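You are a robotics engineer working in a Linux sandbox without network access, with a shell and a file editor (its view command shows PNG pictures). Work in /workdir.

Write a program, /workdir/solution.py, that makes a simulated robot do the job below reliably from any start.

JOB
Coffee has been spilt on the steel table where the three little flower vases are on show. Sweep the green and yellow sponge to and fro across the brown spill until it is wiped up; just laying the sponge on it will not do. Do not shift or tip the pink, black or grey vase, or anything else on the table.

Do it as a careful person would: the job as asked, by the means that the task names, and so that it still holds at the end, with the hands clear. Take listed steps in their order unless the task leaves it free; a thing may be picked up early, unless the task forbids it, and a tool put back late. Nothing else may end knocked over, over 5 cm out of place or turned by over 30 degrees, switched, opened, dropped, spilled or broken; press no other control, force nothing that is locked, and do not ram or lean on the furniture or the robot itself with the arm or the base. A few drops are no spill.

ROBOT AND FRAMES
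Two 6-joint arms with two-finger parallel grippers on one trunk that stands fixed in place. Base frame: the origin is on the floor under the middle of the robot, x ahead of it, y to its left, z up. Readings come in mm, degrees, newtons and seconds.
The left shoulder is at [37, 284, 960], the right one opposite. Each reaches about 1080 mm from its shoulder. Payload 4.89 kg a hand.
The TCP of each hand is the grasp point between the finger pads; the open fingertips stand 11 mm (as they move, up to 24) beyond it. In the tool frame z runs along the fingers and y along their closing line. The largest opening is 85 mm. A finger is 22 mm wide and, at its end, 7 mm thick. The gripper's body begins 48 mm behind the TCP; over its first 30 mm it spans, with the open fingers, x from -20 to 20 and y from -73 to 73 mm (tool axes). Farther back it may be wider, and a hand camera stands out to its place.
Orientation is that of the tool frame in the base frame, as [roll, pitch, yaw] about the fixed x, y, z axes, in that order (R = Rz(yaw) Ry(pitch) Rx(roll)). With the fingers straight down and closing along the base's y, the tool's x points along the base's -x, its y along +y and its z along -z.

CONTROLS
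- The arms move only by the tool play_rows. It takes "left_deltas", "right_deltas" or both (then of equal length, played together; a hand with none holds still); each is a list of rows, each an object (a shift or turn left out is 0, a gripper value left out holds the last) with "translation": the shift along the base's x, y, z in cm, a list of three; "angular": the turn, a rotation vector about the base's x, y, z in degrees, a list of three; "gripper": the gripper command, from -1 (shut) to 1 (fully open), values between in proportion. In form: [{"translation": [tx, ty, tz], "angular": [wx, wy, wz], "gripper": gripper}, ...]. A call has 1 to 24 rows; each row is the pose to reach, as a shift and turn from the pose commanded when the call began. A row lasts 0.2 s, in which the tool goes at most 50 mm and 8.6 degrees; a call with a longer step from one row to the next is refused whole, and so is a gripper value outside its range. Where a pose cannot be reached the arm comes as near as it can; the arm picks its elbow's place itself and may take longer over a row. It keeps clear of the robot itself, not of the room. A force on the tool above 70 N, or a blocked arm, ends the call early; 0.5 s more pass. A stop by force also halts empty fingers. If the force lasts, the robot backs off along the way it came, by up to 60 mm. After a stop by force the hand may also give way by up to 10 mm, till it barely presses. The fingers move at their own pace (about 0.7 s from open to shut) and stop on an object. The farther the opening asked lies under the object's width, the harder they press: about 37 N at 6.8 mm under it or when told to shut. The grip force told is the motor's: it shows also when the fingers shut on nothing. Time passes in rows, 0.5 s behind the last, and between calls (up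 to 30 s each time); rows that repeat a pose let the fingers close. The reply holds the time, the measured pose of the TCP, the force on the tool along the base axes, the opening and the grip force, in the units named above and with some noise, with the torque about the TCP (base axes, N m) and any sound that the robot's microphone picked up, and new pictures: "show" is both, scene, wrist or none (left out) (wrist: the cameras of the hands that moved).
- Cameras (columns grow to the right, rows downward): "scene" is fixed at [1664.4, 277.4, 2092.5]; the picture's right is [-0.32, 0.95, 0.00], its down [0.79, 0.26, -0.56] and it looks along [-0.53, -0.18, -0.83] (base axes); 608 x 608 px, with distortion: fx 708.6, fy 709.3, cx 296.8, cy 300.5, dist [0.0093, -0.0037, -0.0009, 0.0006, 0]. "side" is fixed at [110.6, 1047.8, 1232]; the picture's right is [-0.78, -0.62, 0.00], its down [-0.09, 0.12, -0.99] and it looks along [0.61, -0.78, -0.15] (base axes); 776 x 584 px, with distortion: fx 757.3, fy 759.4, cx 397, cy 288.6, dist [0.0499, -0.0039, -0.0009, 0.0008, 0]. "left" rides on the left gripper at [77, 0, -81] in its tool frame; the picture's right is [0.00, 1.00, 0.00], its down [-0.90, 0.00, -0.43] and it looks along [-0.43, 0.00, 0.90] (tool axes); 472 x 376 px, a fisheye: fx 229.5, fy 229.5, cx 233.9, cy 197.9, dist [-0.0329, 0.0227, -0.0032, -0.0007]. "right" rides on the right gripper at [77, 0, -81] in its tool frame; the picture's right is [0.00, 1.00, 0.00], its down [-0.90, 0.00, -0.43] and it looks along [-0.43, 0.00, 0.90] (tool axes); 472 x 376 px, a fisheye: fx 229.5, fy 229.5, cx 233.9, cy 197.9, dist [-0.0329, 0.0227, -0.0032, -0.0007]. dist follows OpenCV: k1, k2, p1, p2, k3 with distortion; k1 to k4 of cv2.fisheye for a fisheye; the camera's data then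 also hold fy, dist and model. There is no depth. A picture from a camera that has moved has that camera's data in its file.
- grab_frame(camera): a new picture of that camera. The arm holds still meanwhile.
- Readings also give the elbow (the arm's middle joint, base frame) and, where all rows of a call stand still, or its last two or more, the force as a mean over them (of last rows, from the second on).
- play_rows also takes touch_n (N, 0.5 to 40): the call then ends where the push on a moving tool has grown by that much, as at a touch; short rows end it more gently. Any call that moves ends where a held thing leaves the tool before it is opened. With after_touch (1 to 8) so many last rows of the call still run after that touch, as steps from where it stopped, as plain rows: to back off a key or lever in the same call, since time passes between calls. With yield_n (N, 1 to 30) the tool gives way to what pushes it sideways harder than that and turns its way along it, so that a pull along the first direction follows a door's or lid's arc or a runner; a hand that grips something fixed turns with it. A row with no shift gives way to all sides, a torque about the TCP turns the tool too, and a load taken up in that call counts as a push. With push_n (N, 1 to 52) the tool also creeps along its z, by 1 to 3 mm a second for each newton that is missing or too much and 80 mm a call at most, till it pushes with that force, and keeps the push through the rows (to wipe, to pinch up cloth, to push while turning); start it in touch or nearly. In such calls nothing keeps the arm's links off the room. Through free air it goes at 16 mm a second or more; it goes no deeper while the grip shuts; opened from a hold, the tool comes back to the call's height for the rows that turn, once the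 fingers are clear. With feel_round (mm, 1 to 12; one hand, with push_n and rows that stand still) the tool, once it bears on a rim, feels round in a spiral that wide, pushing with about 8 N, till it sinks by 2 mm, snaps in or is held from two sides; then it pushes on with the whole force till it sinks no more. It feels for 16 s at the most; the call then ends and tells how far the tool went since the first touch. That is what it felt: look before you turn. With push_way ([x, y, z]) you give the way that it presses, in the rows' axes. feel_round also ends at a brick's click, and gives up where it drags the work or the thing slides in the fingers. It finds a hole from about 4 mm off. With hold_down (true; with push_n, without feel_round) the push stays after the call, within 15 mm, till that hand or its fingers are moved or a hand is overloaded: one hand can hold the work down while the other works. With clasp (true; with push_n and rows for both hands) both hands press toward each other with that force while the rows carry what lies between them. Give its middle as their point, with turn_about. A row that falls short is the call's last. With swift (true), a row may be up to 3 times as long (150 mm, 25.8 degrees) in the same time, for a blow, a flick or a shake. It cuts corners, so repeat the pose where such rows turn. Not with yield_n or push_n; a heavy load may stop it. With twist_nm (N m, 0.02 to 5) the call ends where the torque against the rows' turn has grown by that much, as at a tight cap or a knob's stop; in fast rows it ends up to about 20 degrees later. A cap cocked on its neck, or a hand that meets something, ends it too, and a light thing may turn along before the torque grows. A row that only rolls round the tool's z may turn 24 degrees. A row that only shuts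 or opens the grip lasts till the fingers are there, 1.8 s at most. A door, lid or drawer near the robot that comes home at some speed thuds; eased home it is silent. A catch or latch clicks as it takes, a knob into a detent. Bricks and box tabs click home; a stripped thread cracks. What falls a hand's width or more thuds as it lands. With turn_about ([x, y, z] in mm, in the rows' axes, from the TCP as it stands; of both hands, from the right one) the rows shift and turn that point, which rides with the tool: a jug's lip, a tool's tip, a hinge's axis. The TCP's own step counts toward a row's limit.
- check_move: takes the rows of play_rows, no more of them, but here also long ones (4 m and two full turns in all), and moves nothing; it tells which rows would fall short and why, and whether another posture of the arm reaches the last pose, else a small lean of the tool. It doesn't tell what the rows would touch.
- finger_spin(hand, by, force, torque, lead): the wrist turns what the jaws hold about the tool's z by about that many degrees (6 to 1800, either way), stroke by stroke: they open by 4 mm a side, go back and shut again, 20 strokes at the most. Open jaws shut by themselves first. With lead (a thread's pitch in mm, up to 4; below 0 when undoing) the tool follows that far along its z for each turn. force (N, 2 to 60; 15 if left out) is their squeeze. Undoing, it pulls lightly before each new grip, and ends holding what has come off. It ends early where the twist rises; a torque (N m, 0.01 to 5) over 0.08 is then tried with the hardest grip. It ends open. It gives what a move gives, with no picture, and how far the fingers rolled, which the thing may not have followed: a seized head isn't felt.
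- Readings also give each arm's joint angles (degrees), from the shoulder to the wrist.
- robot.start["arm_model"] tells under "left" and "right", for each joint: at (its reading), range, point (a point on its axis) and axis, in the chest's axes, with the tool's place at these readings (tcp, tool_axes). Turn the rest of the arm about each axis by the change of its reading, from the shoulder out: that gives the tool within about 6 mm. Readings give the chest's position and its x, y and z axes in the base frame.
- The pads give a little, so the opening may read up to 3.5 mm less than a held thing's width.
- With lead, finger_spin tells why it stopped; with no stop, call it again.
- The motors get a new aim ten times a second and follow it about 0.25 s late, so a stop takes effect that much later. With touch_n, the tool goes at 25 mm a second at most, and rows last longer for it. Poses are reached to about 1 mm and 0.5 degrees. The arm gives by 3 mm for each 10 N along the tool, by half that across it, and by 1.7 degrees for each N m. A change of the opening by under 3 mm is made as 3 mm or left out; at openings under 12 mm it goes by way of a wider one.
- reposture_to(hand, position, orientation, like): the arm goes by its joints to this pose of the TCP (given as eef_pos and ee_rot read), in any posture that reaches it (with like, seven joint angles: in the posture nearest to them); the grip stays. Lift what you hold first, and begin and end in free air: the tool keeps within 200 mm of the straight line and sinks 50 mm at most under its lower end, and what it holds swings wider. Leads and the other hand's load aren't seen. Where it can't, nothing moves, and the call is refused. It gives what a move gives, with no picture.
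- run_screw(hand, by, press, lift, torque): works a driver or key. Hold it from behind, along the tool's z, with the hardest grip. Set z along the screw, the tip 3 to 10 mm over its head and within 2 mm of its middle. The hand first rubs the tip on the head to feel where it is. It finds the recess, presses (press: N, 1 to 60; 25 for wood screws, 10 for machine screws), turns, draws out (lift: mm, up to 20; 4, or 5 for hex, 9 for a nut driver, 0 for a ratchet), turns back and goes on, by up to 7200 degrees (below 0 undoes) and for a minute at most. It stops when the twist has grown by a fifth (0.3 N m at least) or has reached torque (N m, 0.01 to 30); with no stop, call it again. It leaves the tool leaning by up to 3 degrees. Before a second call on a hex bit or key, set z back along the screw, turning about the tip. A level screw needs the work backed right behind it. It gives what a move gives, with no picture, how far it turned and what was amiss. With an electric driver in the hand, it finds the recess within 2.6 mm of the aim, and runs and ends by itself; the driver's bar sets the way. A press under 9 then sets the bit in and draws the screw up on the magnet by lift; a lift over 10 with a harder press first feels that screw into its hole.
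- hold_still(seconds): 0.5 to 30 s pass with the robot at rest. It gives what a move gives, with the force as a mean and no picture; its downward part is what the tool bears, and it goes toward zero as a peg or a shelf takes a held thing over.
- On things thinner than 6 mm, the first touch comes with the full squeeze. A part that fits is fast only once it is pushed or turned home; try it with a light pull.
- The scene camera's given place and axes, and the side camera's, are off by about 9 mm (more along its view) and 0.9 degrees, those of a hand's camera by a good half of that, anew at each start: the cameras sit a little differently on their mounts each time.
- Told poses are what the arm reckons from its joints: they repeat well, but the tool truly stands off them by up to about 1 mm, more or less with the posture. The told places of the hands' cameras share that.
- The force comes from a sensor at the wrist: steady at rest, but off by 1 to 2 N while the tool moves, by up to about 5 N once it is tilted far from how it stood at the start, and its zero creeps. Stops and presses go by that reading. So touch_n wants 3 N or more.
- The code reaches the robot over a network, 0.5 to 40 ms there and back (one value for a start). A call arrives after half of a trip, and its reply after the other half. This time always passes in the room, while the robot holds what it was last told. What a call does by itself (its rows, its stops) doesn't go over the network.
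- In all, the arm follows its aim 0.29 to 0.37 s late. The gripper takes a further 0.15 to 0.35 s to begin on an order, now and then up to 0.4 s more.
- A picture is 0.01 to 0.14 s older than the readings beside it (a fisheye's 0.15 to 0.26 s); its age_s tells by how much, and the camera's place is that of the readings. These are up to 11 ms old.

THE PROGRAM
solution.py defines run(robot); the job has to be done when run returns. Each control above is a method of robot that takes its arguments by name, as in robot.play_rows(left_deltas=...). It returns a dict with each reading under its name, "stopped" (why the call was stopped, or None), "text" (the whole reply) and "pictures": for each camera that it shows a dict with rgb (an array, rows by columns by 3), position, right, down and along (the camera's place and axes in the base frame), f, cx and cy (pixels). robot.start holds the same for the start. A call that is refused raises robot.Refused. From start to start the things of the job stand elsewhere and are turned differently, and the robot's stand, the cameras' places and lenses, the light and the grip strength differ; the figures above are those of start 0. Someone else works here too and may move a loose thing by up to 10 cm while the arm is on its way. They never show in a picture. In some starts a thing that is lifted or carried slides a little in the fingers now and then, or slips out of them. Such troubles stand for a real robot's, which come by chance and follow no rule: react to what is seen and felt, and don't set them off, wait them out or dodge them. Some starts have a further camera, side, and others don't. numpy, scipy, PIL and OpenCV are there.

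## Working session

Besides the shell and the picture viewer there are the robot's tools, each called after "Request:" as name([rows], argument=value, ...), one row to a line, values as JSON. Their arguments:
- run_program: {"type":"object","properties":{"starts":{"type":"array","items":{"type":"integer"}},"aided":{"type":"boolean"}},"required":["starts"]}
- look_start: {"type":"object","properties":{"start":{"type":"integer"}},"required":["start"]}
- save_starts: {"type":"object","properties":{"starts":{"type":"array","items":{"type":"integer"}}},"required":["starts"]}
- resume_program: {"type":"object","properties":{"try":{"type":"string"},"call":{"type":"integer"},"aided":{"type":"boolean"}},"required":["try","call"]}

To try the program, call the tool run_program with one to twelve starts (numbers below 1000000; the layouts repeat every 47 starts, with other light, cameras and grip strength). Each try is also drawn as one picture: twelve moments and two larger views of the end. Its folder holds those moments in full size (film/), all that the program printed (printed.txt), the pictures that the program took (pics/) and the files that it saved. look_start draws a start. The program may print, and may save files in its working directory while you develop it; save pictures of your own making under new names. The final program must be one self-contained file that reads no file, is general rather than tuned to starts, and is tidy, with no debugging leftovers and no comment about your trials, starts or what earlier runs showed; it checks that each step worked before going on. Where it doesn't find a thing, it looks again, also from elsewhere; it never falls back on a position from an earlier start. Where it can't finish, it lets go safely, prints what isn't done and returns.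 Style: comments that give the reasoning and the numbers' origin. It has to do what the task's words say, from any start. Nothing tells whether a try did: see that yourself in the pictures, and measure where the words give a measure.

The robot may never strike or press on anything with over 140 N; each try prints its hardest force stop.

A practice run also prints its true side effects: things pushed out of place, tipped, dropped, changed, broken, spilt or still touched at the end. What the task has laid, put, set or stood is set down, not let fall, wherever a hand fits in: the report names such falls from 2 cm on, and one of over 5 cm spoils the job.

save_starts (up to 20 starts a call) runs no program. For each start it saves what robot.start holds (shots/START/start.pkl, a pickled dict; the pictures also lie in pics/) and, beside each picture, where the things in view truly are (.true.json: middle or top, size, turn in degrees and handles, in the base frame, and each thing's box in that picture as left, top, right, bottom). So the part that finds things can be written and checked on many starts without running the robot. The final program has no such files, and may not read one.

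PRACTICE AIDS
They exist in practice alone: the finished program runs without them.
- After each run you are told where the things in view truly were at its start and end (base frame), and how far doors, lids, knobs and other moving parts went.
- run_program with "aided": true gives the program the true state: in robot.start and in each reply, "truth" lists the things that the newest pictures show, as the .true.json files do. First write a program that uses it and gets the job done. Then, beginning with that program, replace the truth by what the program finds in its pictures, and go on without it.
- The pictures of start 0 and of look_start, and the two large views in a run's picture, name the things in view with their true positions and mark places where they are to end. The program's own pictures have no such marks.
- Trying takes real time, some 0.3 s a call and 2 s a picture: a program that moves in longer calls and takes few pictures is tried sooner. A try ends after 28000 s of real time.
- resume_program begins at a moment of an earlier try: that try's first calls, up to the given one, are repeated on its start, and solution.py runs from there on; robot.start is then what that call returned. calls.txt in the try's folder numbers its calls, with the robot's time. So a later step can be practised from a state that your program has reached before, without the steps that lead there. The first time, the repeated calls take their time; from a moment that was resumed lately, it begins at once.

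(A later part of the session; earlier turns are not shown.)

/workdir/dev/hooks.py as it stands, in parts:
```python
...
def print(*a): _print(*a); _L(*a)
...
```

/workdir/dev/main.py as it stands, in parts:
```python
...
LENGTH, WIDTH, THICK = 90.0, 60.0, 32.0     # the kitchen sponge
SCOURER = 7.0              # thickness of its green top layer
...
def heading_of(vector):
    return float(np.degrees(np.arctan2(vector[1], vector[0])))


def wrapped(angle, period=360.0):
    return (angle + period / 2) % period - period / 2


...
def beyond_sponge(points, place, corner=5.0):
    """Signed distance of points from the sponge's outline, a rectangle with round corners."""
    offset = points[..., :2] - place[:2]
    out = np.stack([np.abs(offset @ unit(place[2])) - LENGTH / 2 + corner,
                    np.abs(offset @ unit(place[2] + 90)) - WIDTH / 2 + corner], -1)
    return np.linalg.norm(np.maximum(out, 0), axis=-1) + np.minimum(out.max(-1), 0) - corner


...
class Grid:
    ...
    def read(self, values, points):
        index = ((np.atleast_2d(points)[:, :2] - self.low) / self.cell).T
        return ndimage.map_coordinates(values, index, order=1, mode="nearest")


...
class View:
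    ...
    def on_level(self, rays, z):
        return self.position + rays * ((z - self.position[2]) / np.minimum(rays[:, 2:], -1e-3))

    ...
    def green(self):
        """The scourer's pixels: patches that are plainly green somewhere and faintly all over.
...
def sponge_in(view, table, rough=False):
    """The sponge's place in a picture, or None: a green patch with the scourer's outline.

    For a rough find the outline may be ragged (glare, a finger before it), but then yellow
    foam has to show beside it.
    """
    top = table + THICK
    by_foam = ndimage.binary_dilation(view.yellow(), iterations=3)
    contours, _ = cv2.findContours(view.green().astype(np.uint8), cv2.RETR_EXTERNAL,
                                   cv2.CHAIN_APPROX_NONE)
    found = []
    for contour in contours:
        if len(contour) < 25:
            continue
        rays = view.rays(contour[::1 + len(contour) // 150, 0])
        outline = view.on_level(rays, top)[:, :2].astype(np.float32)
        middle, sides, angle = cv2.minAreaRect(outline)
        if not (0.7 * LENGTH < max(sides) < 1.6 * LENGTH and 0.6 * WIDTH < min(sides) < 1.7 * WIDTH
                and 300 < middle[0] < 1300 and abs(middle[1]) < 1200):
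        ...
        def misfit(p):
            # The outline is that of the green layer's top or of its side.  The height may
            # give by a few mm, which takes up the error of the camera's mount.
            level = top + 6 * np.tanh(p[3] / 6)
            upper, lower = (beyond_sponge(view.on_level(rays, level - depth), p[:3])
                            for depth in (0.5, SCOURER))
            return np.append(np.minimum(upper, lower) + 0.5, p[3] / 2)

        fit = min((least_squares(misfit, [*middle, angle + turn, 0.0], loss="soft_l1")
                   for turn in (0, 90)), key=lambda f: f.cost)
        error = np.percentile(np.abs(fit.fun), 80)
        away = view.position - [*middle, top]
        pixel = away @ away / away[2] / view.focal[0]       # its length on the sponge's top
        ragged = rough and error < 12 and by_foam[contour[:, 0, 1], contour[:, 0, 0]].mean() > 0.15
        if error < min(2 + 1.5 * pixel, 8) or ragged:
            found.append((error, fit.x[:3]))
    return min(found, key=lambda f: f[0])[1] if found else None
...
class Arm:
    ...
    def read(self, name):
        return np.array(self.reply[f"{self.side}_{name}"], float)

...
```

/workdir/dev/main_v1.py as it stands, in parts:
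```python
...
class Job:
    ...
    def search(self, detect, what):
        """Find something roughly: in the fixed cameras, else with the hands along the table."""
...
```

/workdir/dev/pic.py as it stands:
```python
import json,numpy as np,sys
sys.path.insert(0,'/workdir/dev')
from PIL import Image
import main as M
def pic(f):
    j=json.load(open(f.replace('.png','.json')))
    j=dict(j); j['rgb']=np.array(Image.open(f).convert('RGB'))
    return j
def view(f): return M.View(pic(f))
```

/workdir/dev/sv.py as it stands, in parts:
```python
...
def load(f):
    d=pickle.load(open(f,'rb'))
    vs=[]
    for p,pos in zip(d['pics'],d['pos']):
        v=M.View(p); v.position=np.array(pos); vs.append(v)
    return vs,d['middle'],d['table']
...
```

View /tmp/b.png

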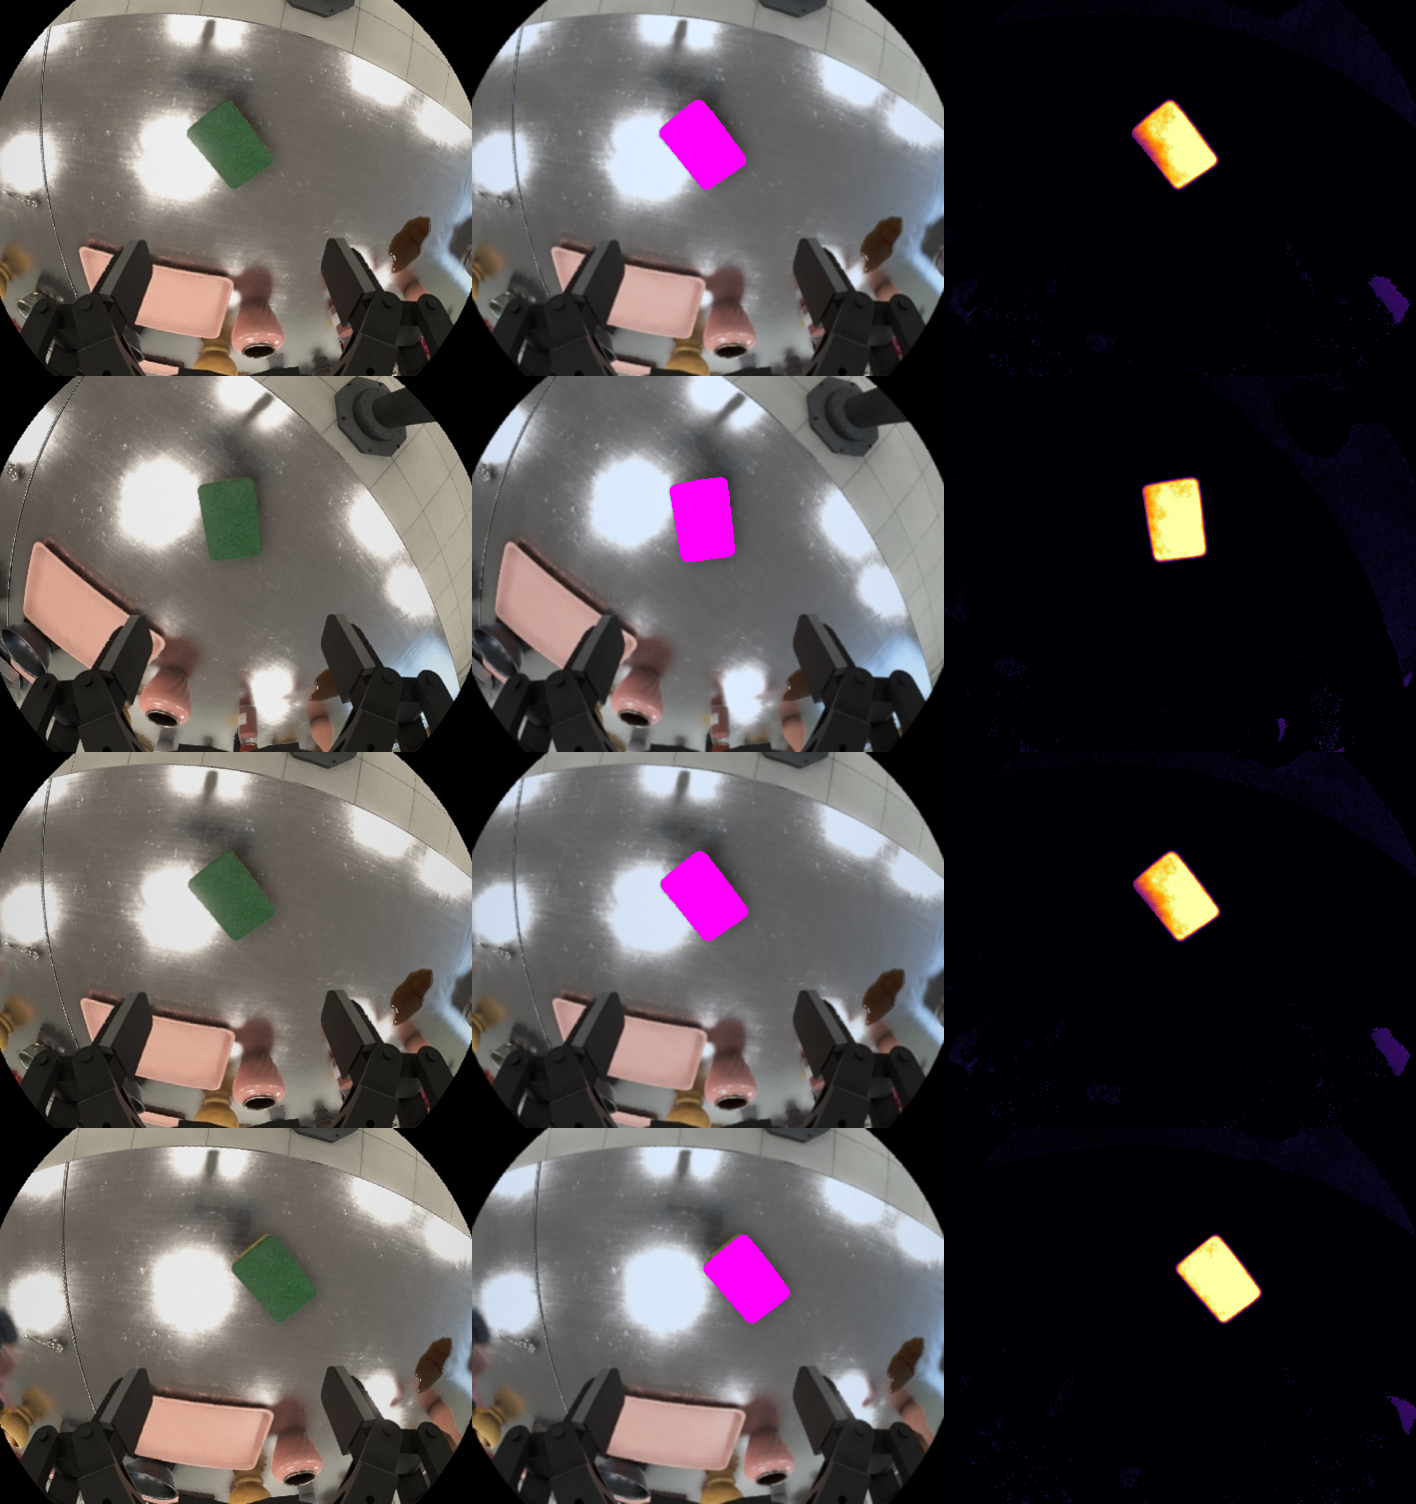

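```bash
cd /workdir/dev; cat > t7.py <<'E'
from pic import *
import cv2,glob,re,os
from scipy.optimize import least_squares
def fits(view,table=850.):
    top=table+M.THICK; out=[]
    contours,_=cv2.findContours(view.green().astype(np.uint8),cv2.RETR_EXTERNAL,cv2.CHAIN_APPROX_NONE)
    for contour in contours:
        if len(contour)<25: continue
        rays=view.rays(contour[::1+len(contour)//150,0])
        outline=view.on_level(rays,top)[:,:2].astype(np.float32)
        middle,sides,angle=cv2.minAreaRect(outline)
        if not (0.7*90<max(sides)<1.6*90 and 0.6*60<min(sides)<1.7*60): continue
        def misfit(p):
            level=top+6*np.tanh(p[3]/6)
            u,l=(M.beyond_sponge(view.on_level(rays,level-d),p[:3]) for d in (0.5,M.SCOURER))
            return np.append(np.minimum(u,l)+0.5,p[3]/2)
        fit=min((least_squares(misfit,[*middle,angle+t,0.],loss='soft_l1') for t in (0,90)),key=lambda f:f.cost)
        away=view.position-[*middle,top]; pixel=away@away/away[2]/view.focal[0]
        out.append((np.percentile(np.abs(fit.fun),80),min(2+1.5*pixel,8),np.median(fit.fun),sorted(sides)[::-1],fit.x))
    return out
if __name__=='__main__':
    for d in sys.argv[1:]:
        print(d)
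        for f in sorted(glob.glob(d+'/pics/*right.png')+glob.glob(d+'/pics/*left.png')):
            v=view(f)
            if v.position[2]<1100: continue
            for e,l,m,s,x in fits(v):
                if np.linalg.norm(x[:2]-v.position[:2])<150: print('  ',os.path.basename(f),'err %.1f lim %.1f med %.1f'%(e,l,m),np.round(s,1),x.round(1))
E
python t7.py ../runs/013_start44 ../runs/013_start43 ../runs/013_start42 ../runs/013_start39; python - <<'E'
import json
for s in (44,43,42,39):
    j=json.load(open(f'/workdir/runs/013_start{s}/pics/000_right.json')); print(s,{k:j[k] for k in j if k not in('rgb',)})
E
ls /workdir/shots | head -60 | tr '\n' ' '; cat /workdir/shots/44/pics/*scene.true.json
```

```text
../runs/013_start44
   021_right.png err 4.0 lim 3.9 med 3.2 [100.1  68. ] [ 825.9 -274.5   49.    14.4]
   024_right.png err 4.5 lim 3.8 med 3.3 [100.2  68.6] [ 826.3 -279.1   48.9   15. ]
   026_right.png err 4.0 lim 3.9 med 3.4 [99.9 68.5] [ 825.9 -274.3   49.3   14.4]
   031_right.png err 4.8 lim 3.9 med 3.7 [100.4  69.7] [ 827.  -272.    49.4   14.4]
   033_right.png err 4.4 lim 4.0 med 3.7 [100.   69.2] [ 826.6 -277.8   49.8   14.8]
   035_right.png err 4.6 lim 3.9 med 3.4 [99.9 69.2] [ 825.4 -273.6   49.4   14.3]
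   040_right.png err 4.3 lim 3.9 med 3.3 [100.   69.1] [ 825.8 -275.1   48.9   14.4]
   042_right.png err 4.2 lim 3.9 med 3.3 [99.8 68.8] [ 826.7 -279.1   48.9   14.9]
   045_right.png err 4.2 lim 3.9 med 3.1 [100.   68.2] [ 825.2 -274.3   48.9   14.4]
   052_right.png err 3.9 lim 3.9 med 3.1 [99.8 68.5] [ 826.  -274.5   49.4   14.3]
   054_right.png err 4.2 lim 3.9 med 3.2 [99.4 68.6] [ 826.9 -278.7   48.9   14.9]
   057_right.png err 3.9 lim 3.9 med 3.2 [99.8 68.5] [ 826.  -274.3   49.    14.3]
   059_right.png err 5.0 lim 3.7 med 1.5 [98.6 67.6] [ 827.  -275.5   49.5   13.5]
   067_right.png err 4.6 lim 3.8 med 3.6 [100.3  69.1] [ 825.9 -272.8   49.    14.4]
   069_right.png err 4.4 lim 3.9 med 3.5 [99.9 69.1] [ 826.5 -278.8   49.    14.9]
   071_right.png err 4.2 lim 3.8 med 3.3 [99.9 68.2] [ 825.3 -274.6   49.    14.4]
   082_right.png err 3.9 lim 3.9 med 2.8 [99.9 68. ] [ 826.2 -274.4   49.2   14.3]
   176_right.png err 3.6 lim 3.8 med 2.6 [98.2 68.3] [ 829.7 -206.1  171.    14.5]
   191_right.png err 3.5 lim 3.9 med 2.6 [98.5 67.5] [ 825.4 -273.    49.4   14.2]
../runs/013_start43
   014_right.png err 4.3 lim 4.1 med -0.3 [85.6 66.9] [ 846.5 -111.3   51.    -6. ]
   021_right.png err 2.9 lim 3.9 med 2.4 [96.6 67.1] [ 838.7 -109.2   47.6   14.3]
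   043_left.png err 0.8 lim 4.2 med 0.2 [93.8 63.8] [ 843.3 -109.6  175.6    4.4]
   119_right.png err 2.1 lim 4.0 med 1.6 [95.8 65.4] [ 844.1 -122.5  174.5   13.8]
   135_right.png err 2.3 lim 3.9 med 1.7 [96.  66.3] [ 841.7 -117.3   48.1   13.8]
../runs/013_start42
   116_right.png err 2.6 lim 4.2 med 2.0 [98.3 67.7] [ 947.1 -172.3  145.2   13.9]
   132_right.png err 2.8 lim 4.2 med 1.7 [98.4 67.5] [ 982.8 -306.4   33.    14.1]
../runs/013_start39
   021_right.png err 0.8 lim 4.0 med 0.3 [91.8 64.2] [ 906.1 -266.2   82.     8.5]
   114_right.png err 0.9 lim 3.9 med 0.2 [92.5 63.9] [ 868.5 -214.1  112.1    6.1]
   130_right.png err 0.9 lim 3.9 med 0.1 [90.9 63.7] [ 903.7 -266.9   81.7    3.2]
44 {'position': [543.3, -295.8, 1158.1], 'right': [0.0013, 1.0, 0.0012], 'down': [0.9017, -0.0016, 0.4322], 'along': [0.4322, 0.0005, -0.9017], 'f': 229.5, 'cx': 233.9, 'cy': 197.9, 'fy': 229.5, 'dist': [-0.0329, 0.0227, -0.0032, -0.0007], 'model': 'fisheye', 'age_s': 0.181}
43 {'position': [517.6, -211.0, 1192.2], 'right': [-0.0002, 1.0, -0.0003], 'down': [0.903, 0.0003, 0.4296], 'along': [0.4296, -0.0002, -0.903], 'f': 229.5, 'cx': 233.9, 'cy': 197.9, 'fy': 229.5, 'dist': [-0.0329, 0.0227, -0.0032, -0.0007], 'model': 'fisheye', 'age_s': 0.252}
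42 {'position': [480.4, -250.0, 1169.8], 'right': [0.0014, 1.0, 0.0003], 'down': [0.902, -0.0014, 0.4317], 'along': [0.4317, -0.0004, -0.902], 'f': 229.5, 'cx': 233.9, 'cy': 197.9, 'fy': 229.5, 'dist': [-0.0329, 0.0227, -0.0032, -0.0007], 'model': 'fisheye', 'age_s': 0.163}
39 {'position': [498.5, -360.6, 1196.6], 'right': [0.0011, 1.0, 0.0014], 'down': [0.9042, -0.0017, 0.427], 'along': [0.427, 0.0008, -0.9042], 'f': 229.5, 'cx': 233.9, 'cy': 197.9, 'fy': 229.5, 'dist': [-0.0329, 0.0227, -0.0032, -0.0007], 'model': 'fisheye', 'age_s': 0.235}
0 1 10 11 12 13 14 15 16 17 18 19 2 20 21 22 23 24 25 26 27 28 29 3 30 31 32 33 34 35 36 37 38 39 4 40 41 42 43 44 45 46 5 6 7 8 9 {"time_s": 0.0, "things": [{"name": "sponge", "centre": [834.0, -274.0, 866.0], "corners": [[842.0, -221.0, 853.0], [782.0, -287.0, 853.0], [826.0, -327.0, 853.0], [886.0, -261.0, 867.0]], "top_z": 882.0, "box": [204, 432, 275, 505]}, {"name": "bud vase", "centre": [1083.0, 250.0, 917.0], "size": [62.0, 62.0, 135.0], "yaw": 0.0, "tilt": 0, "foot_top_z": [850.0, 985.0], "box": [369, 166, 403, 228]}, {"name": "bud vase", "centre": [1327.0, 170.0, 892.0], "size": [44.0, 44.0, 85.0], "yaw": 0.0, "tilt": 0, "foot_top_z": [850.0, 935.0], "box": [501, 234, 528, 260]}, {"name": "bud vase", "centre": [1346.0, 380.0, 925.0], "size": [62.0, 62.0, 150.0], "yaw": 0.0, "tilt": 0, "foot_top_z": [850.0, 1000.0], "box": [490, 114, 532, 182]}]}
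```

```bash
cd /workdir/dev; cat > t8.py <<'E'
from pic import *
import cv2,glob,re,os,pickle
from scipy.optimize import least_squares
from multiprocessing import Pool
def truth(s):
    t=json.load(open(glob.glob(f'../shots/{s%47}/pics/*scene.true.json')[0]))
    for th in t['things']:
        if th['name']=='sponge':
            c=np.array(th['corners'])[:,:2]; e=[c[1]-c[0],c[3]-c[0]]; e=max(e,key=np.linalg.norm)
            return np.array([*th['centre'][:2],M.heading_of(e)])
def work(d):
    s=int(re.search(r'start(\d+)',d).group(1)); T=truth(s); out=[]
    if T is None: return out
    calls=open(d+'/calls.txt').read().splitlines()
    # pictures before the first grip
    first=10**9
    for l in calls:
        if 'touch_n' in l: first=int(l.split()[0].strip(':')); break
    fs=sorted(glob.glob(d+'/pics/*.png'))
    for f in fs:
        v=view(f)
        contours,_=cv2.findContours(v.green().astype(np.uint8),cv2.RETR_EXTERNAL,cv2.CHAIN_APPROX_NONE)
        for c in contours:
            if len(c)<25: continue
            rays=v.rays(c[::1+len(c)//150,0]); o=v.on_level(rays,882.)[:,:2].astype(np.float32)
            m,sd,a=cv2.minAreaRect(o)
            if 0.5*90<max(sd)<1.8*90 and 0.5*60<min(sd)<2*60:
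                out.append(dict(f=f,s=s,T=T,rays=rays,pos=v.position,axes=v.axes,focal=v.focal,hand=v.on_hand,rect=(m,sd,a)))
    return out
if __name__=='__main__':
    with Pool(8) as p: R=sum(p.map(work,sorted(glob.glob('../runs/0*_start*'))),[])
    pickle.dump(R,open('/tmp/contours.pkl','wb')); print(len(R))
E
nproc; head -30 ../runs/013_start43/calls.txt; time python t8.py
```

```text
2
1 1.6 s play_rows
2 3.4 s play_rows
3 3.4 s grab_frame
4 6.7 s play_rows
5 6.8 s grab_frame
6 8.5 s play_rows
7 8.5 s grab_frame
8 10.4 s play_rows
9 10.4 s grab_frame
10 13.9 s play_rows
11 17.7 s play_rows
12 17.7 s grab_frame
13 19.4 s play_rows
14 19.4 s grab_frame
15 23.8 s play_rows
16 23.8 s grab_frame
17 27.0 s play_rows
18 27.0 s grab_frame
19 29.5 s play_rows
20 29.6 s grab_frame
21 30.9 s play_rows
22 34.0 s play_rows
23 35.1 s play_rows
24 35.9 s play_rows
25 38.7 s play_rows
26 39.9 s play_rows
27 39.9 s grab_frame
28 41.2 s play_rows
29 44.3 s play_rows
30 45.7 s play_rows
1590
real	1m28.843s
user	2m44.155s
sys	0m8.168s
```

```bash
cd /workdir/dev; cat > t9.py <<'E'
from pic import *
import pickle,os,re
from scipy.optimize import least_squares
R=pickle.load(open('/tmp/contours.pkl','rb'))
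def lev(pos,rays,z): return pos+rays*((z-pos[2])/np.minimum(rays[:,2:],-1e-3))
def fit(r,model,margin_px=0,prior=2):
    pos,rays=r['pos'],r['rays']; m,sd,a=r['rect']; top=882.
    away=pos-[*m,top]; pixel=away@away/away[2]/r['focal'][0]; px=np.linalg.norm(away)/r['focal'][0]
    def misfit(p):
        if model=='old':
            level=top+6*np.tanh(p[3]/6); P=pos; mg=-0.5; pr=p[3]/2
        else:
            level=top; P=pos+r['axes'][2]*p[3]; mg=margin_px*px; pr=p[3]/prior
        u,l=(M.beyond_sponge(lev(P,rays,level-d),p[:3]) for d in (0.5,M.SCOURER))
        return np.append(np.minimum(u,l)-mg,pr)
    a0=a if sd[0]>sd[1] else a+90
    f=least_squares(misfit,[*m,a0,0.],loss='soft_l1')
    return f.x,np.percentile(np.abs(f.fun),80),pixel
# near, steep looks at the sponge's starting place
S=[];seen=set()
for r in R:
    m=np.array(r['rect'][0]); d=os.path.dirname(r['f'])
    if r['hand'] and r['pos'][2]>1100 and np.linalg.norm(m-r['T'][:2])<25 and np.linalg.norm(m-r['pos'][:2])<220 and int(os.path.basename(r['f'])[:3])<28 and d not in seen and int(os.path.basename(r['f'])[:3])>15:
        S.append(r); seen.add(d)
print(len(S))
for model,mg,pr in (('old',0,0),('view',0,2),('view',0.5,2),('view',1,2),('view',1.5,2),('view',1,1),('view',1,4)):
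    E=[];Q=[];D=[]
    for r in S:
        x,e,pixel=fit(r,model,mg,pr); u=np.array(r['rect'][0])-r['pos'][:2]; u/=np.linalg.norm(u)
        d=x[:2]-r['T'][:2]; E.append([d@u,d@[-u[1],u[0]],M.wrapped(x[2]-r['T'][2],180)]); Q.append(e/min(2+1.5*pixel,8)); D.append(x[3])
    E=np.array(E); print(model,mg,pr,'mean',E.mean(0).round(1),'sd',E.std(0).round(1),'max',np.abs(E).max(0).round(1),'q',np.percentile(Q,[50,90,100]).round(2),'d',np.mean(D).round(1),np.std(D).round(1),np.min(D).round(),np.max(D).round())
E
time python t9.py
```

```text
44
old 0 0 mean [-0.5  0.8 -0.3] sd [ 6.7  6.2 18.7] max [31.7 28.5 88.3] q [0.5  1.2  4.39] d 10.8 6.4 -12.0 15.0
view 0 2 mean [12.6  1.4  3.2] sd [48.3 30.  16.4] max [315.2 133.9  79.6] q [0.23 0.37 1.96] d 11.5 68.9 -177.0 387.0
view 0.5 2 mean [11.9  1.   3.4] sd [48.7 31.6 17.1] max [316.1 140.9  83.5] q [0.21 0.34 1.99] d 6.6 70.2 -185.0 387.0
view 1 2 mean [9.3 3.7 3.5] sd [47.4 24.3 17.2] max [316.  105.7  84.1] q [0.19 0.34 5.1 ] d 6.3 64.7 -144.0 387.0
view 1.5 2 mean [8.2 0.1 1.3] sd [47.5 19.8 12.3] max [316.8 104.7  80.2] q [0.19 0.35 5.33] d 5.5 61.2 -120.0 387.0
view 1 1 mean [9.2 3.5 3.4] sd [46.7 22.9 16.8] max [311.9 101.7  80.2] q [0.19 0.35 5.11] d 6.4 63.0 -135.0 380.0
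view 1 4 mean [11.3  0.4  3.2] sd [49.3 33.  16.3] max [318.2 149.7  79.8] q [0.18 0.34 2.06] d 2.1 71.6 -197.0 390.0
real	0m4.954s
user	0m5.070s
sys	0m0.088s
```

```bash
cd /workdir/dev; python - <<'E'
import re
s=open('t9.py').read()
s=s.replace("and int(os.path.basename(r['f'])[:3])>15:","and int(os.path.basename(r['f'])[:3])>15 and np.degrees(np.arccos(np.clip(((np.append(m,882)-r['pos'])/np.linalg.norm(np.append(m,882)-r['pos']))@r['axes'][2],-1,1)))<20:")
s=s.replace("np.linalg.norm(m-r['pos'][:2])<220","np.linalg.norm(m-r['pos'][:2])<320")
open('t9.py','w').write(s)
E
python t9.py
```

```text
44
old 0 0 mean [-2.1  0.9 -0.1] sd [3.7 3.3 0.6] max [9.7 8.4 1.4] q [0.51 0.8  1.04] d 12.9 1.9 5.0 15.0
view 0 2 mean [ 2.8  0.7 -0.1] sd [3.9 3.5 0.5] max [12.1  9.6  1.2] q [0.23 0.31 0.39] d 13.8 5.7 2.0 26.0
view 0.5 2 mean [ 2.   0.8 -0.1] sd [3.9 3.4 0.5] max [11.1  9.2  1.2] q [0.2  0.29 0.36] d 9.2 5.7 -3.0 22.0
view 1 2 mean [ 1.2  0.8 -0.1] sd [4.  3.4 0.5] max [10.1  8.8  1.2] q [0.19 0.26 0.34] d 4.7 5.7 -8.0 17.0
view 1.5 2 mean [ 0.5  0.9 -0.1] sd [4.  3.4 0.5] max [9.4 8.4 1.1] q [0.18 0.24 0.37] d 0.3 5.7 -13.0 13.0
view 1 1 mean [ 1.2  0.8 -0.1] sd [4.  3.4 0.5] max [10.1  8.8  1.2] q [0.19 0.26 0.35] d 4.5 5.5 -7.0 17.0
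view 1 4 mean [ 1.2  0.8 -0.1] sd [4.  3.4 0.5] max [10.2  8.8  1.1] q [0.18 0.26 0.34] d 4.8 5.8 -8.0 18.0
```

```bash
cd /workdir/dev; cat > t10.py <<'E'
from pic import *
import pickle,os,re
from scipy.optimize import least_squares
R=pickle.load(open('/tmp/contours.pkl','rb'))
def lev(pos,rays,z): return pos+rays*((z-pos[2])/np.minimum(rays[:,2:],-1e-3))
def fit(r,model,margin_px=0,prior=2,B=25):
    pos,rays=r['pos'],r['rays']; m,sd,a=r['rect']; top=882.
    away=pos-[*m,top]; pixel=away@away/away[2]/r['focal'][0]; px=np.linalg.norm(away)/r['focal'][0]
    def misfit(p):
        if model=='old':
            level=top+6*np.tanh(p[3]/6); P=pos; mg=-0.5; pr=p[3]/2
        else:
            level=top; P=pos+r['axes'][2]*B*np.tanh(p[3]/B); mg=margin_px*px; pr=p[3]/prior
        u,l=(M.beyond_sponge(lev(P,rays,level-d),p[:3]) for d in (0.5,M.SCOURER))
        return np.append(np.minimum(u,l)-mg,pr)
    f=min((least_squares(misfit,[*m,a+t,0.],loss='soft_l1') for t in (0,90)),key=lambda f:f.cost)
    return f.x,np.percentile(np.abs(f.fun),80),pixel
G={'hover0':[], 'hover45':[], 'scene':[], 'side':[]}; seen=set()
for r in R:
    m=np.array(r['rect'][0]); d=os.path.dirname(r['f']); n=int(os.path.basename(r['f'])[:3])
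    if d<'../runs/010': continue
    if r['hand'] and 930<r['pos'][2]<1060 and n<30 and np.linalg.norm(m-r['T'][:2])<40 and d not in seen:
        seen.add(d); G['hover45' if r['pos'][2]<975 else 'hover0'].append(r)
    if not r['hand'] and n<20 and np.linalg.norm(m-r['T'][:2])<80 and (d,r['f'][-8:]) not in seen:
        seen.add((d,r['f'][-8:])); G['scene' if 'scene' in r['f'] else 'side'].append(r)
for k,S in G.items():
  print(k,len(S))
  for model,mg,pr in (('old',0,0),('view',1,2),('view',1.5,2),('view',1.5,1)):
    E=[];Q=[];D=[]
    for r in S:
        x,e,pixel=fit(r,model,mg,pr); u=np.array(r['rect'][0])-r['pos'][:2]; u/=np.linalg.norm(u)
        d=x[:2]-r['T'][:2]; E.append([d@u,d@[-u[1],u[0]],M.wrapped(x[2]-r['T'][2],180)]); Q.append(e/min(2+1.5*pixel,8)); D.append(x[3])
    E=np.array(E); print('  ',model,mg,pr,'mean',E.mean(0).round(1),'sd',E.std(0).round(1),'max',np.abs(E).max(0).round(1),'q',np.percentile(Q,[50,90,100]).round(2),'d',np.mean(D).round(1),np.std(D).round(1),np.min(D).round(),np.max(D).round())
E
time python t10.py
```

```text
hover0 22
   old 0 0 mean [-3.1 -0.1 -0.2] sd [3.6 3.2 0.4] max [10.1  7.8  0.8] q [0.4  1.13 1.78] d 10.9 6.6 -1.0 18.0
   view 1 2 mean [ 0.2 -0.1 -0.2] sd [4.  3.2 0.4] max [9.6 7.7 1. ] q [0.24 0.28 0.31] d 4.9 7.5 -7.0 23.0
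   view 1.5 2 mean [ 0.2 -0.1 -0.2] sd [4.  3.2 0.4] max [9.5 7.8 1. ] q [0.22 0.26 0.29] d 3.3 7.4 -9.0 21.0
   view 1.5 1 mean [ 0.2 -0.1 -0.2] sd [4.  3.2 0.4] max [9.5 7.8 1. ] q [0.22 0.26 0.3 ] d 3.3 7.3 -9.0 21.0
hover45 21
   old 0 0 mean [-4.9 -0.8 -0.3] sd [4.8 3.1 0.5] max [11.3  8.2  1.2] q [0.32 0.4  0.56] d 0.5 6.6 -14.0 17.0
   view 1 2 mean [-6.3 -0.8 -0.2] sd [9.1 3.2 0.4] max [22.2  7.9  1.2] q [0.23 0.3  0.35] d -6.5 15.1 -45.0 23.0
   view 1.5 2 mean [-6.7 -0.8 -0.2] sd [9.1 3.2 0.4] max [22.2  8.1  1.2] q [0.22 0.29 0.34] d -8.7 16.0 -51.0 20.0
   view 1.5 1 mean [-6.7 -0.8 -0.2] sd [9.  3.2 0.5] max [21.9  8.1  1.2] q [0.22 0.3  0.36] d -8.0 14.6 -43.0 20.0
scene 44
   old 0 0 mean [-2.4 -0.   0.3] sd [15.4 10.5  0.9] max [39.8 28.9  2.3] q [0.29 0.47 0.64] d 7.3 3.9 -9.0 12.0
   view 1 2 mean [1.1 1.6 0.3] sd [17.  11.4  0.7] max [42.1 30.6  2.1] q [0.28 0.43 0.59] d -21.9 13.9 -39.0 9.0
   view 1.5 2 mean [1.  1.8 0.3] sd [17.2 11.6  1.3] max [45.4 32.7  5.3] q [0.43 0.64 0.96] d -33.2 8.0 -42.0 -4.0
   view 1.5 1 mean [1.2 1.6 0.3] sd [17.  11.4  1.3] max [44.6 32.4  5.4] q [0.44 0.66 0.98] d -24.1 6.8 -33.0 -1.0
side 43
   old 0 0 mean [12.8  1.6  0.7] sd [20.7  9.4  4.4] max [64.5 26.  25.8] q [0.3  0.86 2.05] d -2.8 7.6 -13.0 13.0
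   view 1 2 mean [ 3.7  0.3 -2.6] sd [24.9 10.5 19.1] max [62.5 28.5 85.8] q [0.53 1.39 2.19] d -24.8 15.8 -41.0 28.0
   view 1.5 2 mean [ 2.7  0.  -3.4] sd [24.8  9.7 26.5] max [56.  23.1 88.9] q [0.63 1.53 2.29] d -26.7 17.4 -42.0 28.0
   view 1.5 1 mean [3.1 1.1 0.4] sd [25.3 10.4 26.1] max [59.7 26.6 88.9] q [0.64 1.58 2.37] d -18.0 12.1 -32.0 16.0
real	0m30.906s
user	0m31.005s
sys	0m0.096s
```

```bash
cd /workdir/dev; python - <<'E'
s=open('t10.py').read()
s=s.replace("""        else:
            level=top; P""","""        elif model=='level':
            level=top+B*np.tanh(p[3]/B); P=pos; mg=margin_px*px if margin_px>0 else -margin_px; pr=p[3]/prior
        else:
            level=top; P""")
s=s.replace("B=25","B=20")
s=s.replace("G={'hover0'","G={'near':[],'hover0'")
s=s.replace("    if r['hand'] and 930","""    if r['hand'] and r['pos'][2]>1100 and 15<n<28 and np.linalg.norm(m-r['T'][:2])<25 and (d,'n') not in seen and np.degrees(np.arccos(np.clip(((np.append(m,882)-r['pos'])/np.linalg.norm(np.append(m,882)-r['pos']))@r['axes'][2],-1,1)))<20:
        seen.add((d,'n')); G['near'].append(r)
    if r['hand'] and 930""")
s=s.replace("(('old',0,0),('view',1,2),('view',1.5,2),('view',1.5,1))","(('old',0,0),('level',0.5,2),('level',1,2),('level',-1,2),('level',-1.5,2))")
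open('t10.py','w').write(s)
E
python t10.py
```

```text
near 44
   old 0 0 mean [-2.1  0.9 -0.1] sd [3.7 3.3 0.6] max [9.7 8.4 1.4] q [0.51 0.8  1.04] d 12.9 1.9 5.0 15.0
   level 0.5 2 mean [-2.5  0.9 -0.1] sd [4.1 3.3 0.5] max [10.9  8.2  1.2] q [0.21 0.29 0.36] d 9.2 6.8 -2.0 31.0
   level 1 2 mean [-1.   0.9 -0.1] sd [4.3 3.3 0.5] max [10.4  8.2  1.2] q [0.19 0.26 0.34] d 4.5 5.6 -7.0 20.0
   level -1 2 mean [-1.6  0.9 -0.1] sd [4.2 3.3 0.5] max [10.2  8.2  1.2] q [0.19 0.27 0.35] d 6.2 5.9 -5.0 23.0
   level -1.5 2 mean [-0.5  0.9 -0.1] sd [4.4 3.3 0.5] max [11.   8.2  1.1] q [0.18 0.25 0.35] d 2.6 5.4 -8.0 17.0
hover0 22
   old 0 0 mean [-3.1 -0.1 -0.2] sd [3.6 3.2 0.4] max [10.1  7.8  0.8] q [0.4  1.13 1.78] d 10.9 6.6 -1.0 18.0
   level 0.5 2 mean [-3.  -0.1 -0.2] sd [3.9 3.2 0.4] max [11.8  7.8  1. ] q [0.27 0.31 0.34] d 5.4 6.2 -5.0 19.0
   level 1 2 mean [-2.3 -0.1 -0.2] sd [4.  3.2 0.4] max [11.1  7.8  1. ] q [0.24 0.28 0.31] d 4.0 6.1 -7.0 17.0
   level -1 2 mean [-1.8 -0.1 -0.2] sd [4.  3.2 0.4] max [10.5  7.8  1. ] q [0.23 0.27 0.3 ] d 2.9 6.1 -8.0 16.0
   level -1.5 2 mean [-0.8 -0.1 -0.2] sd [4.  3.2 0.4] max [10.2  7.8  1. ] q [0.2  0.24 0.27] d 1.0 6.1 -10.0 14.0
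hover45 21
   old 0 0 mean [-4.9 -0.8 -0.3] sd [4.8 3.1 0.5] max [11.3  8.2  1.2] q [0.32 0.4  0.56] d 0.5 6.6 -14.0 17.0
   level 0.5 2 mean [-2.7 -0.8 -0.2] sd [5.  3.1 0.5] max [9.1 8.3 1.2] q [0.25 0.32 0.38] d -1.2 3.9 -9.0 7.0
   level 1 2 mean [-1.8 -0.8 -0.2] sd [5.  3.1 0.5] max [8.8 8.3 1.2] q [0.23 0.3  0.36] d -1.7 3.9 -9.0 7.0
   level -1 2 mean [-0.7 -0.8 -0.2] sd [5.  3.1 0.4] max [9.9 8.3 1.2] q [0.21 0.28 0.33] d -2.3 4.0 -10.0 6.0
   level -1.5 2 mean [ 0.7 -0.8 -0.2] sd [5.1 3.1 0.4] max [11.4  8.3  1.2] q [0.18 0.24 0.3 ] d -3.2 4.1 -11.0 5.0
scene 44
   old 0 0 mean [-2.4 -0.   0.3] sd [15.4 10.5  0.9] max [39.8 28.9  2.3] q [0.29 0.47 0.64] d 7.3 3.9 -9.0 12.0
   level 0.5 2 mean [ 6.  -0.   0.3] sd [13.4 10.5  0.7] max [59.1 28.6  1.8] q [0.2  0.27 0.36] d -4.0 14.1 -35.0 29.0
   level 1 2 mean [14.5 -0.   0.3] sd [14.9 10.4  0.7] max [66.9 28.5  1.9] q [0.25 0.4  0.54] d -19.4 12.5 -38.0 8.0
   level -1 2 mean [ 4.8 -0.   0.3] sd [13.1 10.5  0.7] max [58.1 28.7  1.8] q [0.2  0.28 0.36] d -2.3 13.4 -36.0 29.0
   level -1.5 2 mean [ 9.7 -0.   0.3] sd [13.9 10.5  0.7] max [62.8 28.7  1.8] q [0.22 0.29 0.44] d -10.2 12.9 -38.0 20.0
side 43
   old 0 0 mean [12.8  1.6  0.7] sd [20.7  9.4  4.4] max [64.5 26.  25.8] q [0.3  0.86 2.05] d -2.8 7.6 -13.0 13.0
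   level 0.5 2 mean [46.8  1.7  0.1] sd [27.5  9.4  2.7] max [110.2  26.   10.6] q [0.29 0.88 2.1 ] d -20.3 15.0 -42.0 15.0
   level 1 2 mean [53.   2.2  2.2] sd [40.3 10.2 13.9] max [138.7  28.4  88.5] q [0.35 1.02 2.17] d -25.9 16.0 -42.0 39.0
   level -1 2 mean [48.3  1.7  0.1] sd [26.1  9.4  2.6] max [109.6  26.    9.9] q [0.29 0.88 2.12] d -21.2 14.3 -42.0 10.0
   level -1.5 2 mean [50.6  1.2 -2. ] sd [38.1  9.6 13.8] max [132.1  26.1  89.5] q [0.32 0.94 2.17] d -23.8 16.4 -43.0 42.0
```

```bash
cd /workdir/dev; python - <<'E'
s=open('t10.py').read()
s=s.replace("    def misfit(p):","    if not r['hand']: B=Bf\n    def misfit(p):").replace("B=20)","B=20,Bf=3)")
s=s.replace("(('old',0,0),('level',0.5,2),('level',1,2),('level',-1,2),('level',-1.5,2))","(('old',0,0),('level',-1,2),('level',-1.3,2))")
open('t10.py','w').write(s)
E
python t10.py
```

```text
near 44
   old 0 0 mean [-2.1  0.9 -0.1] sd [3.7 3.3 0.6] max [9.7 8.4 1.4] q [0.51 0.8  1.04] d 12.9 1.9 5.0 15.0
   level -1 2 mean [-1.6  0.9 -0.1] sd [4.2 3.3 0.5] max [10.2  8.2  1.2] q [0.19 0.27 0.35] d 6.2 5.9 -5.0 23.0
   level -1.3 2 mean [-0.9  0.9 -0.1] sd [4.3 3.3 0.5] max [10.5  8.2  1.2] q [0.19 0.26 0.34] d 4.0 5.5 -7.0 19.0
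hover0 22
   old 0 0 mean [-3.1 -0.1 -0.2] sd [3.6 3.2 0.4] max [10.1  7.8  0.8] q [0.4  1.13 1.78] d 10.9 6.6 -1.0 18.0
   level -1 2 mean [-1.8 -0.1 -0.2] sd [4.  3.2 0.4] max [10.5  7.8  1. ] q [0.23 0.27 0.3 ] d 2.9 6.1 -8.0 16.0
   level -1.3 2 mean [-1.2 -0.1 -0.2] sd [4.  3.2 0.4] max [9.8 7.8 1. ] q [0.21 0.26 0.28] d 1.8 6.1 -9.0 14.0
hover45 21
   old 0 0 mean [-4.9 -0.8 -0.3] sd [4.8 3.1 0.5] max [11.3  8.2  1.2] q [0.32 0.4  0.56] d 0.5 6.6 -14.0 17.0
   level -1 2 mean [-0.7 -0.8 -0.2] sd [5.  3.1 0.4] max [9.9 8.3 1.2] q [0.21 0.28 0.33] d -2.3 4.0 -10.0 6.0
   level -1.3 2 mean [ 0.1 -0.8 -0.2] sd [5.1 3.1 0.4] max [10.8  8.3  1.2] q [0.19 0.26 0.31] d -2.8 4.1 -11.0 6.0
scene 44
   old 0 0 mean [-2.4 -0.   0.3] sd [15.4 10.5  0.9] max [39.8 28.9  2.3] q [0.29 0.47 0.64] d 7.3 3.9 -9.0 12.0
   level -1 2 mean [ 2.4 -0.   0.3] sd [15.1 10.4  0.8] max [47.3 28.6  2.5] q [0.24 0.33 0.49] d -0.7 3.5 -6.0 5.0
   level -1.3 2 mean [ 2.9 -0.   0.3] sd [15.1 10.4  0.7] max [47.5 28.6  2.3] q [0.24 0.36 0.54] d -1.7 3.3 -6.0 5.0
side 43
   old 0 0 mean [12.8  1.6  0.7] sd [20.7  9.4  4.4] max [64.5 26.  25.8] q [0.3  0.86 2.05] d -2.8 7.6 -13.0 13.0
   level -1 2 mean [14.4  1.6  0.7] sd [23.9  9.5  5.3] max [69.4 26.2 29.7] q [0.4  1.11 2.12] d -4.9 2.6 -7.0 6.0
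   level -1.3 2 mean [14.9  1.6  0.8] sd [23.5  9.5  5.4] max [69.4 26.3 30.1] q [0.44 1.23 2.17] d -5.2 2.2 -7.0 5.0
```

```bash
cd /workdir/dev; python - <<'E'
s=open('main.py').read()
old=s[s.index("        def misfit(p):"):s.index("        fit = min((least_squares")]
new='''        def misfit(p):
            # The outline is that of the green layer's top or of its side, and blur widens it.
            level = top + slack * np.tanh(p[3] / slack)
            upper, lower = (beyond_sponge(view.on_level(rays, level - depth), p[:3])
                            for depth in (0.5, SCOURER))
            return np.append(np.minimum(upper, lower) - 1.2, p[3] / 2)

'''
s=s.replace(old,new)
s=s.replace('''    top = table + THICK
    by_foam''','''    top = table + THICK
    # A camera may sit up to 20 mm nearer or farther than told.  From a hand that changes
    # sizes by a tenth, which the fit takes up as a change of height.
    slack = 20.0 if view.on_hand else 3.0
    by_foam''')
open('main.py','w').write(s)
E
cat > t11.py <<'E'
from pic import *
import pickle,os,re
src=open('t10.py').read(); exec(src[src.index('from scipy'):src.index("G={")])
Q=[]
for r in R:
    m=np.array(r['rect'][0]); d=os.path.dirname(r['f']); n=int(os.path.basename(r['f'])[:3])
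    if d<'../runs/010' or not r['hand'] or n<28: continue
    ang=np.degrees(np.arccos(np.clip(((np.append(m,882)-r['pos'])/np.linalg.norm(np.append(m,882)-r['pos']))@r['axes'][2],-1,1)))
    if r['pos'][2]>1100 and ang<20:
        x,e,pixel=fit(r,'level',-1.2,2); Q.append((e/min(2+1.5*pixel,8),r['f'],x.round(1)))
Q.sort(key=lambda q:-q[0]); print(len(Q),np.percentile([q[0] for q in Q],[50,90]))
for q in Q[:8]: print(q)
E
python t11.py; cd ../runs; for d in 01[0-3]_*; do echo -n "$d:$(grep -c 'False.*None' $d/log.txt)/$(grep -c 'True.*None' $d/log.txt)/$(grep -c anew $d/log.txt) "; done
```

```text
125 [0.19182714 0.26597396]
(np.float64(0.4583855392195522), '../runs/011_start10/pics/087_left.png', array([ 851. , -202.3,   17.1,  -33.8]))
(np.float64(0.3704225760827169), '../runs/010_start129/pics/098_left.png', array([953.6, -74.6,   2.6, -32.6]))
(np.float64(0.34559422685737357), '../runs/011_start8/pics/111_left.png', array([ 7.995e+02,  5.000e-01,  1.523e+02, -9.300e+00]))
(np.float64(0.3382205699076213), '../runs/013_start41/pics/096_left.png', array([7.805e+02, 8.900e+00, 1.205e+02, 1.000e-01]))
(np.float64(0.3094727628357358), '../runs/011_start5/pics/098_right.png', array([ 733.7, -373.7,  156.8,    2.3]))
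(np.float64(0.308605912222857), '../runs/010_start37/pics/130_right.png', array([ 891.4, -321.7,  156.1,   -9.6]))
(np.float64(0.30284492917140615), '../runs/010_start3/pics/114_left.png', array([ 950.7, -120. ,  180.3,  -21.3]))
(np.float64(0.2983958494399923), '../runs/011_start11/pics/112_left.png', array([795.6, 167.1, 130.8,   3. ]))
010_start116:0/0/0 010_start122:0/0/0 010_start129:0/0/0 010_start2:0/0/0 010_start3:0/0/0 010_start31:0/0/0 010_start37:0/0/0 010_start95:0/0/0 011_start0:0/0/0 011_start10:0/0/0 011_start11:0/0/0 011_start12:0/0/0 011_start13:0/0/0 011_start14:0/0/0 011_start16:0/0/0 011_start4:0/0/0 011_start5:0/0/0 011_start6:0/0/0 011_start7:0/0/0 011_start8:0/0/0 012_start17:0/0/0 012_start18:0/0/0 012_start19:0/0/0 012_start20:0/0/0 012_start21:0/0/0 012_start22:0/0/0 012_start23:0/0/0 012_start24:0/0/0 012_start25:0/0/0 012_start26:0/0/0 012_start27:0/0/0 012_start29:0/0/0 013_start30:0/0/0 013_start32:0/0/0 013_start33:0/0/0 013_start34:0/0/0 013_start36:0/0/0 013_start38:0/0/0 013_start39:0/0/0 013_start40:0/0/0 013_start41:0/0/0 013_start42:0/0/0 013_start43:0/0/0 013_start44:15/3/0 
```

```bash
cd /workdir/dev; cat > t6.py <<'E'
from pic import *
import cv2,glob
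tiles=[]
for f in sys.argv[1:]:
    v=view(f); raw=np.array(Image.open(f).convert('RGB'))
    g=v.green(); b=np.clip(v.rgb,0,255).astype(np.uint8); 
    r,gg,bl=cv2.split(v.rgb); idx=np.where(gg>bl+2,(gg-r)/(gg+r+20),0)
    c=cv2.applyColorMap((np.clip(idx/0.2,0,1)*255).astype(np.uint8),cv2.COLORMAP_INFERNO)[...,::-1]
    m=b.copy(); m[g]=(255,0,255)
    tiles.append(np.hstack([raw,m,c])); print(f,v.position,M.sponge_in(v,850))
Image.fromarray(np.vstack(tiles[:4])).save('/tmp/b.png')
E
python t6.py ../runs/011_start10/pics/087_left.png ../runs/010_start129/pics/098_left.png ../runs/010_start3/pics/114_left.png; grep -h -A1 "sponge_in" ../runs/011_start10/log.txt | grep sponge_in; grep -h "sponge_in" ../runs/010_start129/log.txt;  grep -h "sponge_in" ../runs/010_start3/log.txt
```

```text
../runs/011_start10/pics/087_left.png [ 774.9  249.5 1103.6] [ 851.0168521  -202.31888408   17.0643475 ]
../runs/010_start129/pics/098_left.png [ 798.   333.  1103.4] [953.63993947 -74.64597358   2.55265782]
../runs/010_start3/pics/114_left.png [ 806.8  292.3 1101.8] [ 950.71850541 -119.97997695  180.3135121 ]
  sponge_in True [ 977. -487. 1777.] [ 857.1 -168.2   15.2] table 850.0
  sponge_in False [ 780. -191. 1151.] [ 847.  -177.1   14.2] table 850.0
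  sponge_in True [ 718. -210.  951.] [ 846.6 -179.5   13.7] table 850.0
  sponge_in False [ 768. -201. 1152.] [ 846.7 -180.6   14. ] table 850.3
  sponge_in True [1696. -648. 1769.] [984.7  -5.9   7.6] table 850.0
  sponge_in False [ 806.  -85. 1122.] [987.9 -12.8   6.9] table 850.0
  sponge_in True [855. -31. 951.] [978.  -20.    8.5] table 850.0
  sponge_in False [ 790. -111. 1130.] [947.3 -46.9   2.6] table 850.0
  sponge_in True [835. -51. 952.] [944.7 -46.1   3.5] table 850.0
  sponge_in False [ 804.  -96. 1120.] [984.5 -17.4   7.8] table 850.0
  sponge_in True [ 994. -634. 1625.] [922.  -82.9  18.3] table 850.0
  sponge_in False [ 788. -135. 1137.] [ 936.8 -101.5   17.2] table 850.0
  sponge_in True [ 846. -130. 1006.] [ 935.8 -100.7   17.4] table 850.0
  sponge_in False [ 770.    2. 1118.] [ 9.347e+02 -9.250e+01  5.000e-01] table 848.4
  sponge_in True [800. -95. 949.] [931.5 -95.  180.1] table 848.4
  sponge_in False [ 800. -145. 1134.] [942.1 -92.9  -1.5] table 848.4
  sponge_in True [ 836.  -89. 1007.] [ 9.43e+02 -8.98e+01  5.00e-01] table 848.4
  sponge_in False [ 800. -150. 1133.] [936.3 -97.   17.7] table 848.4
```

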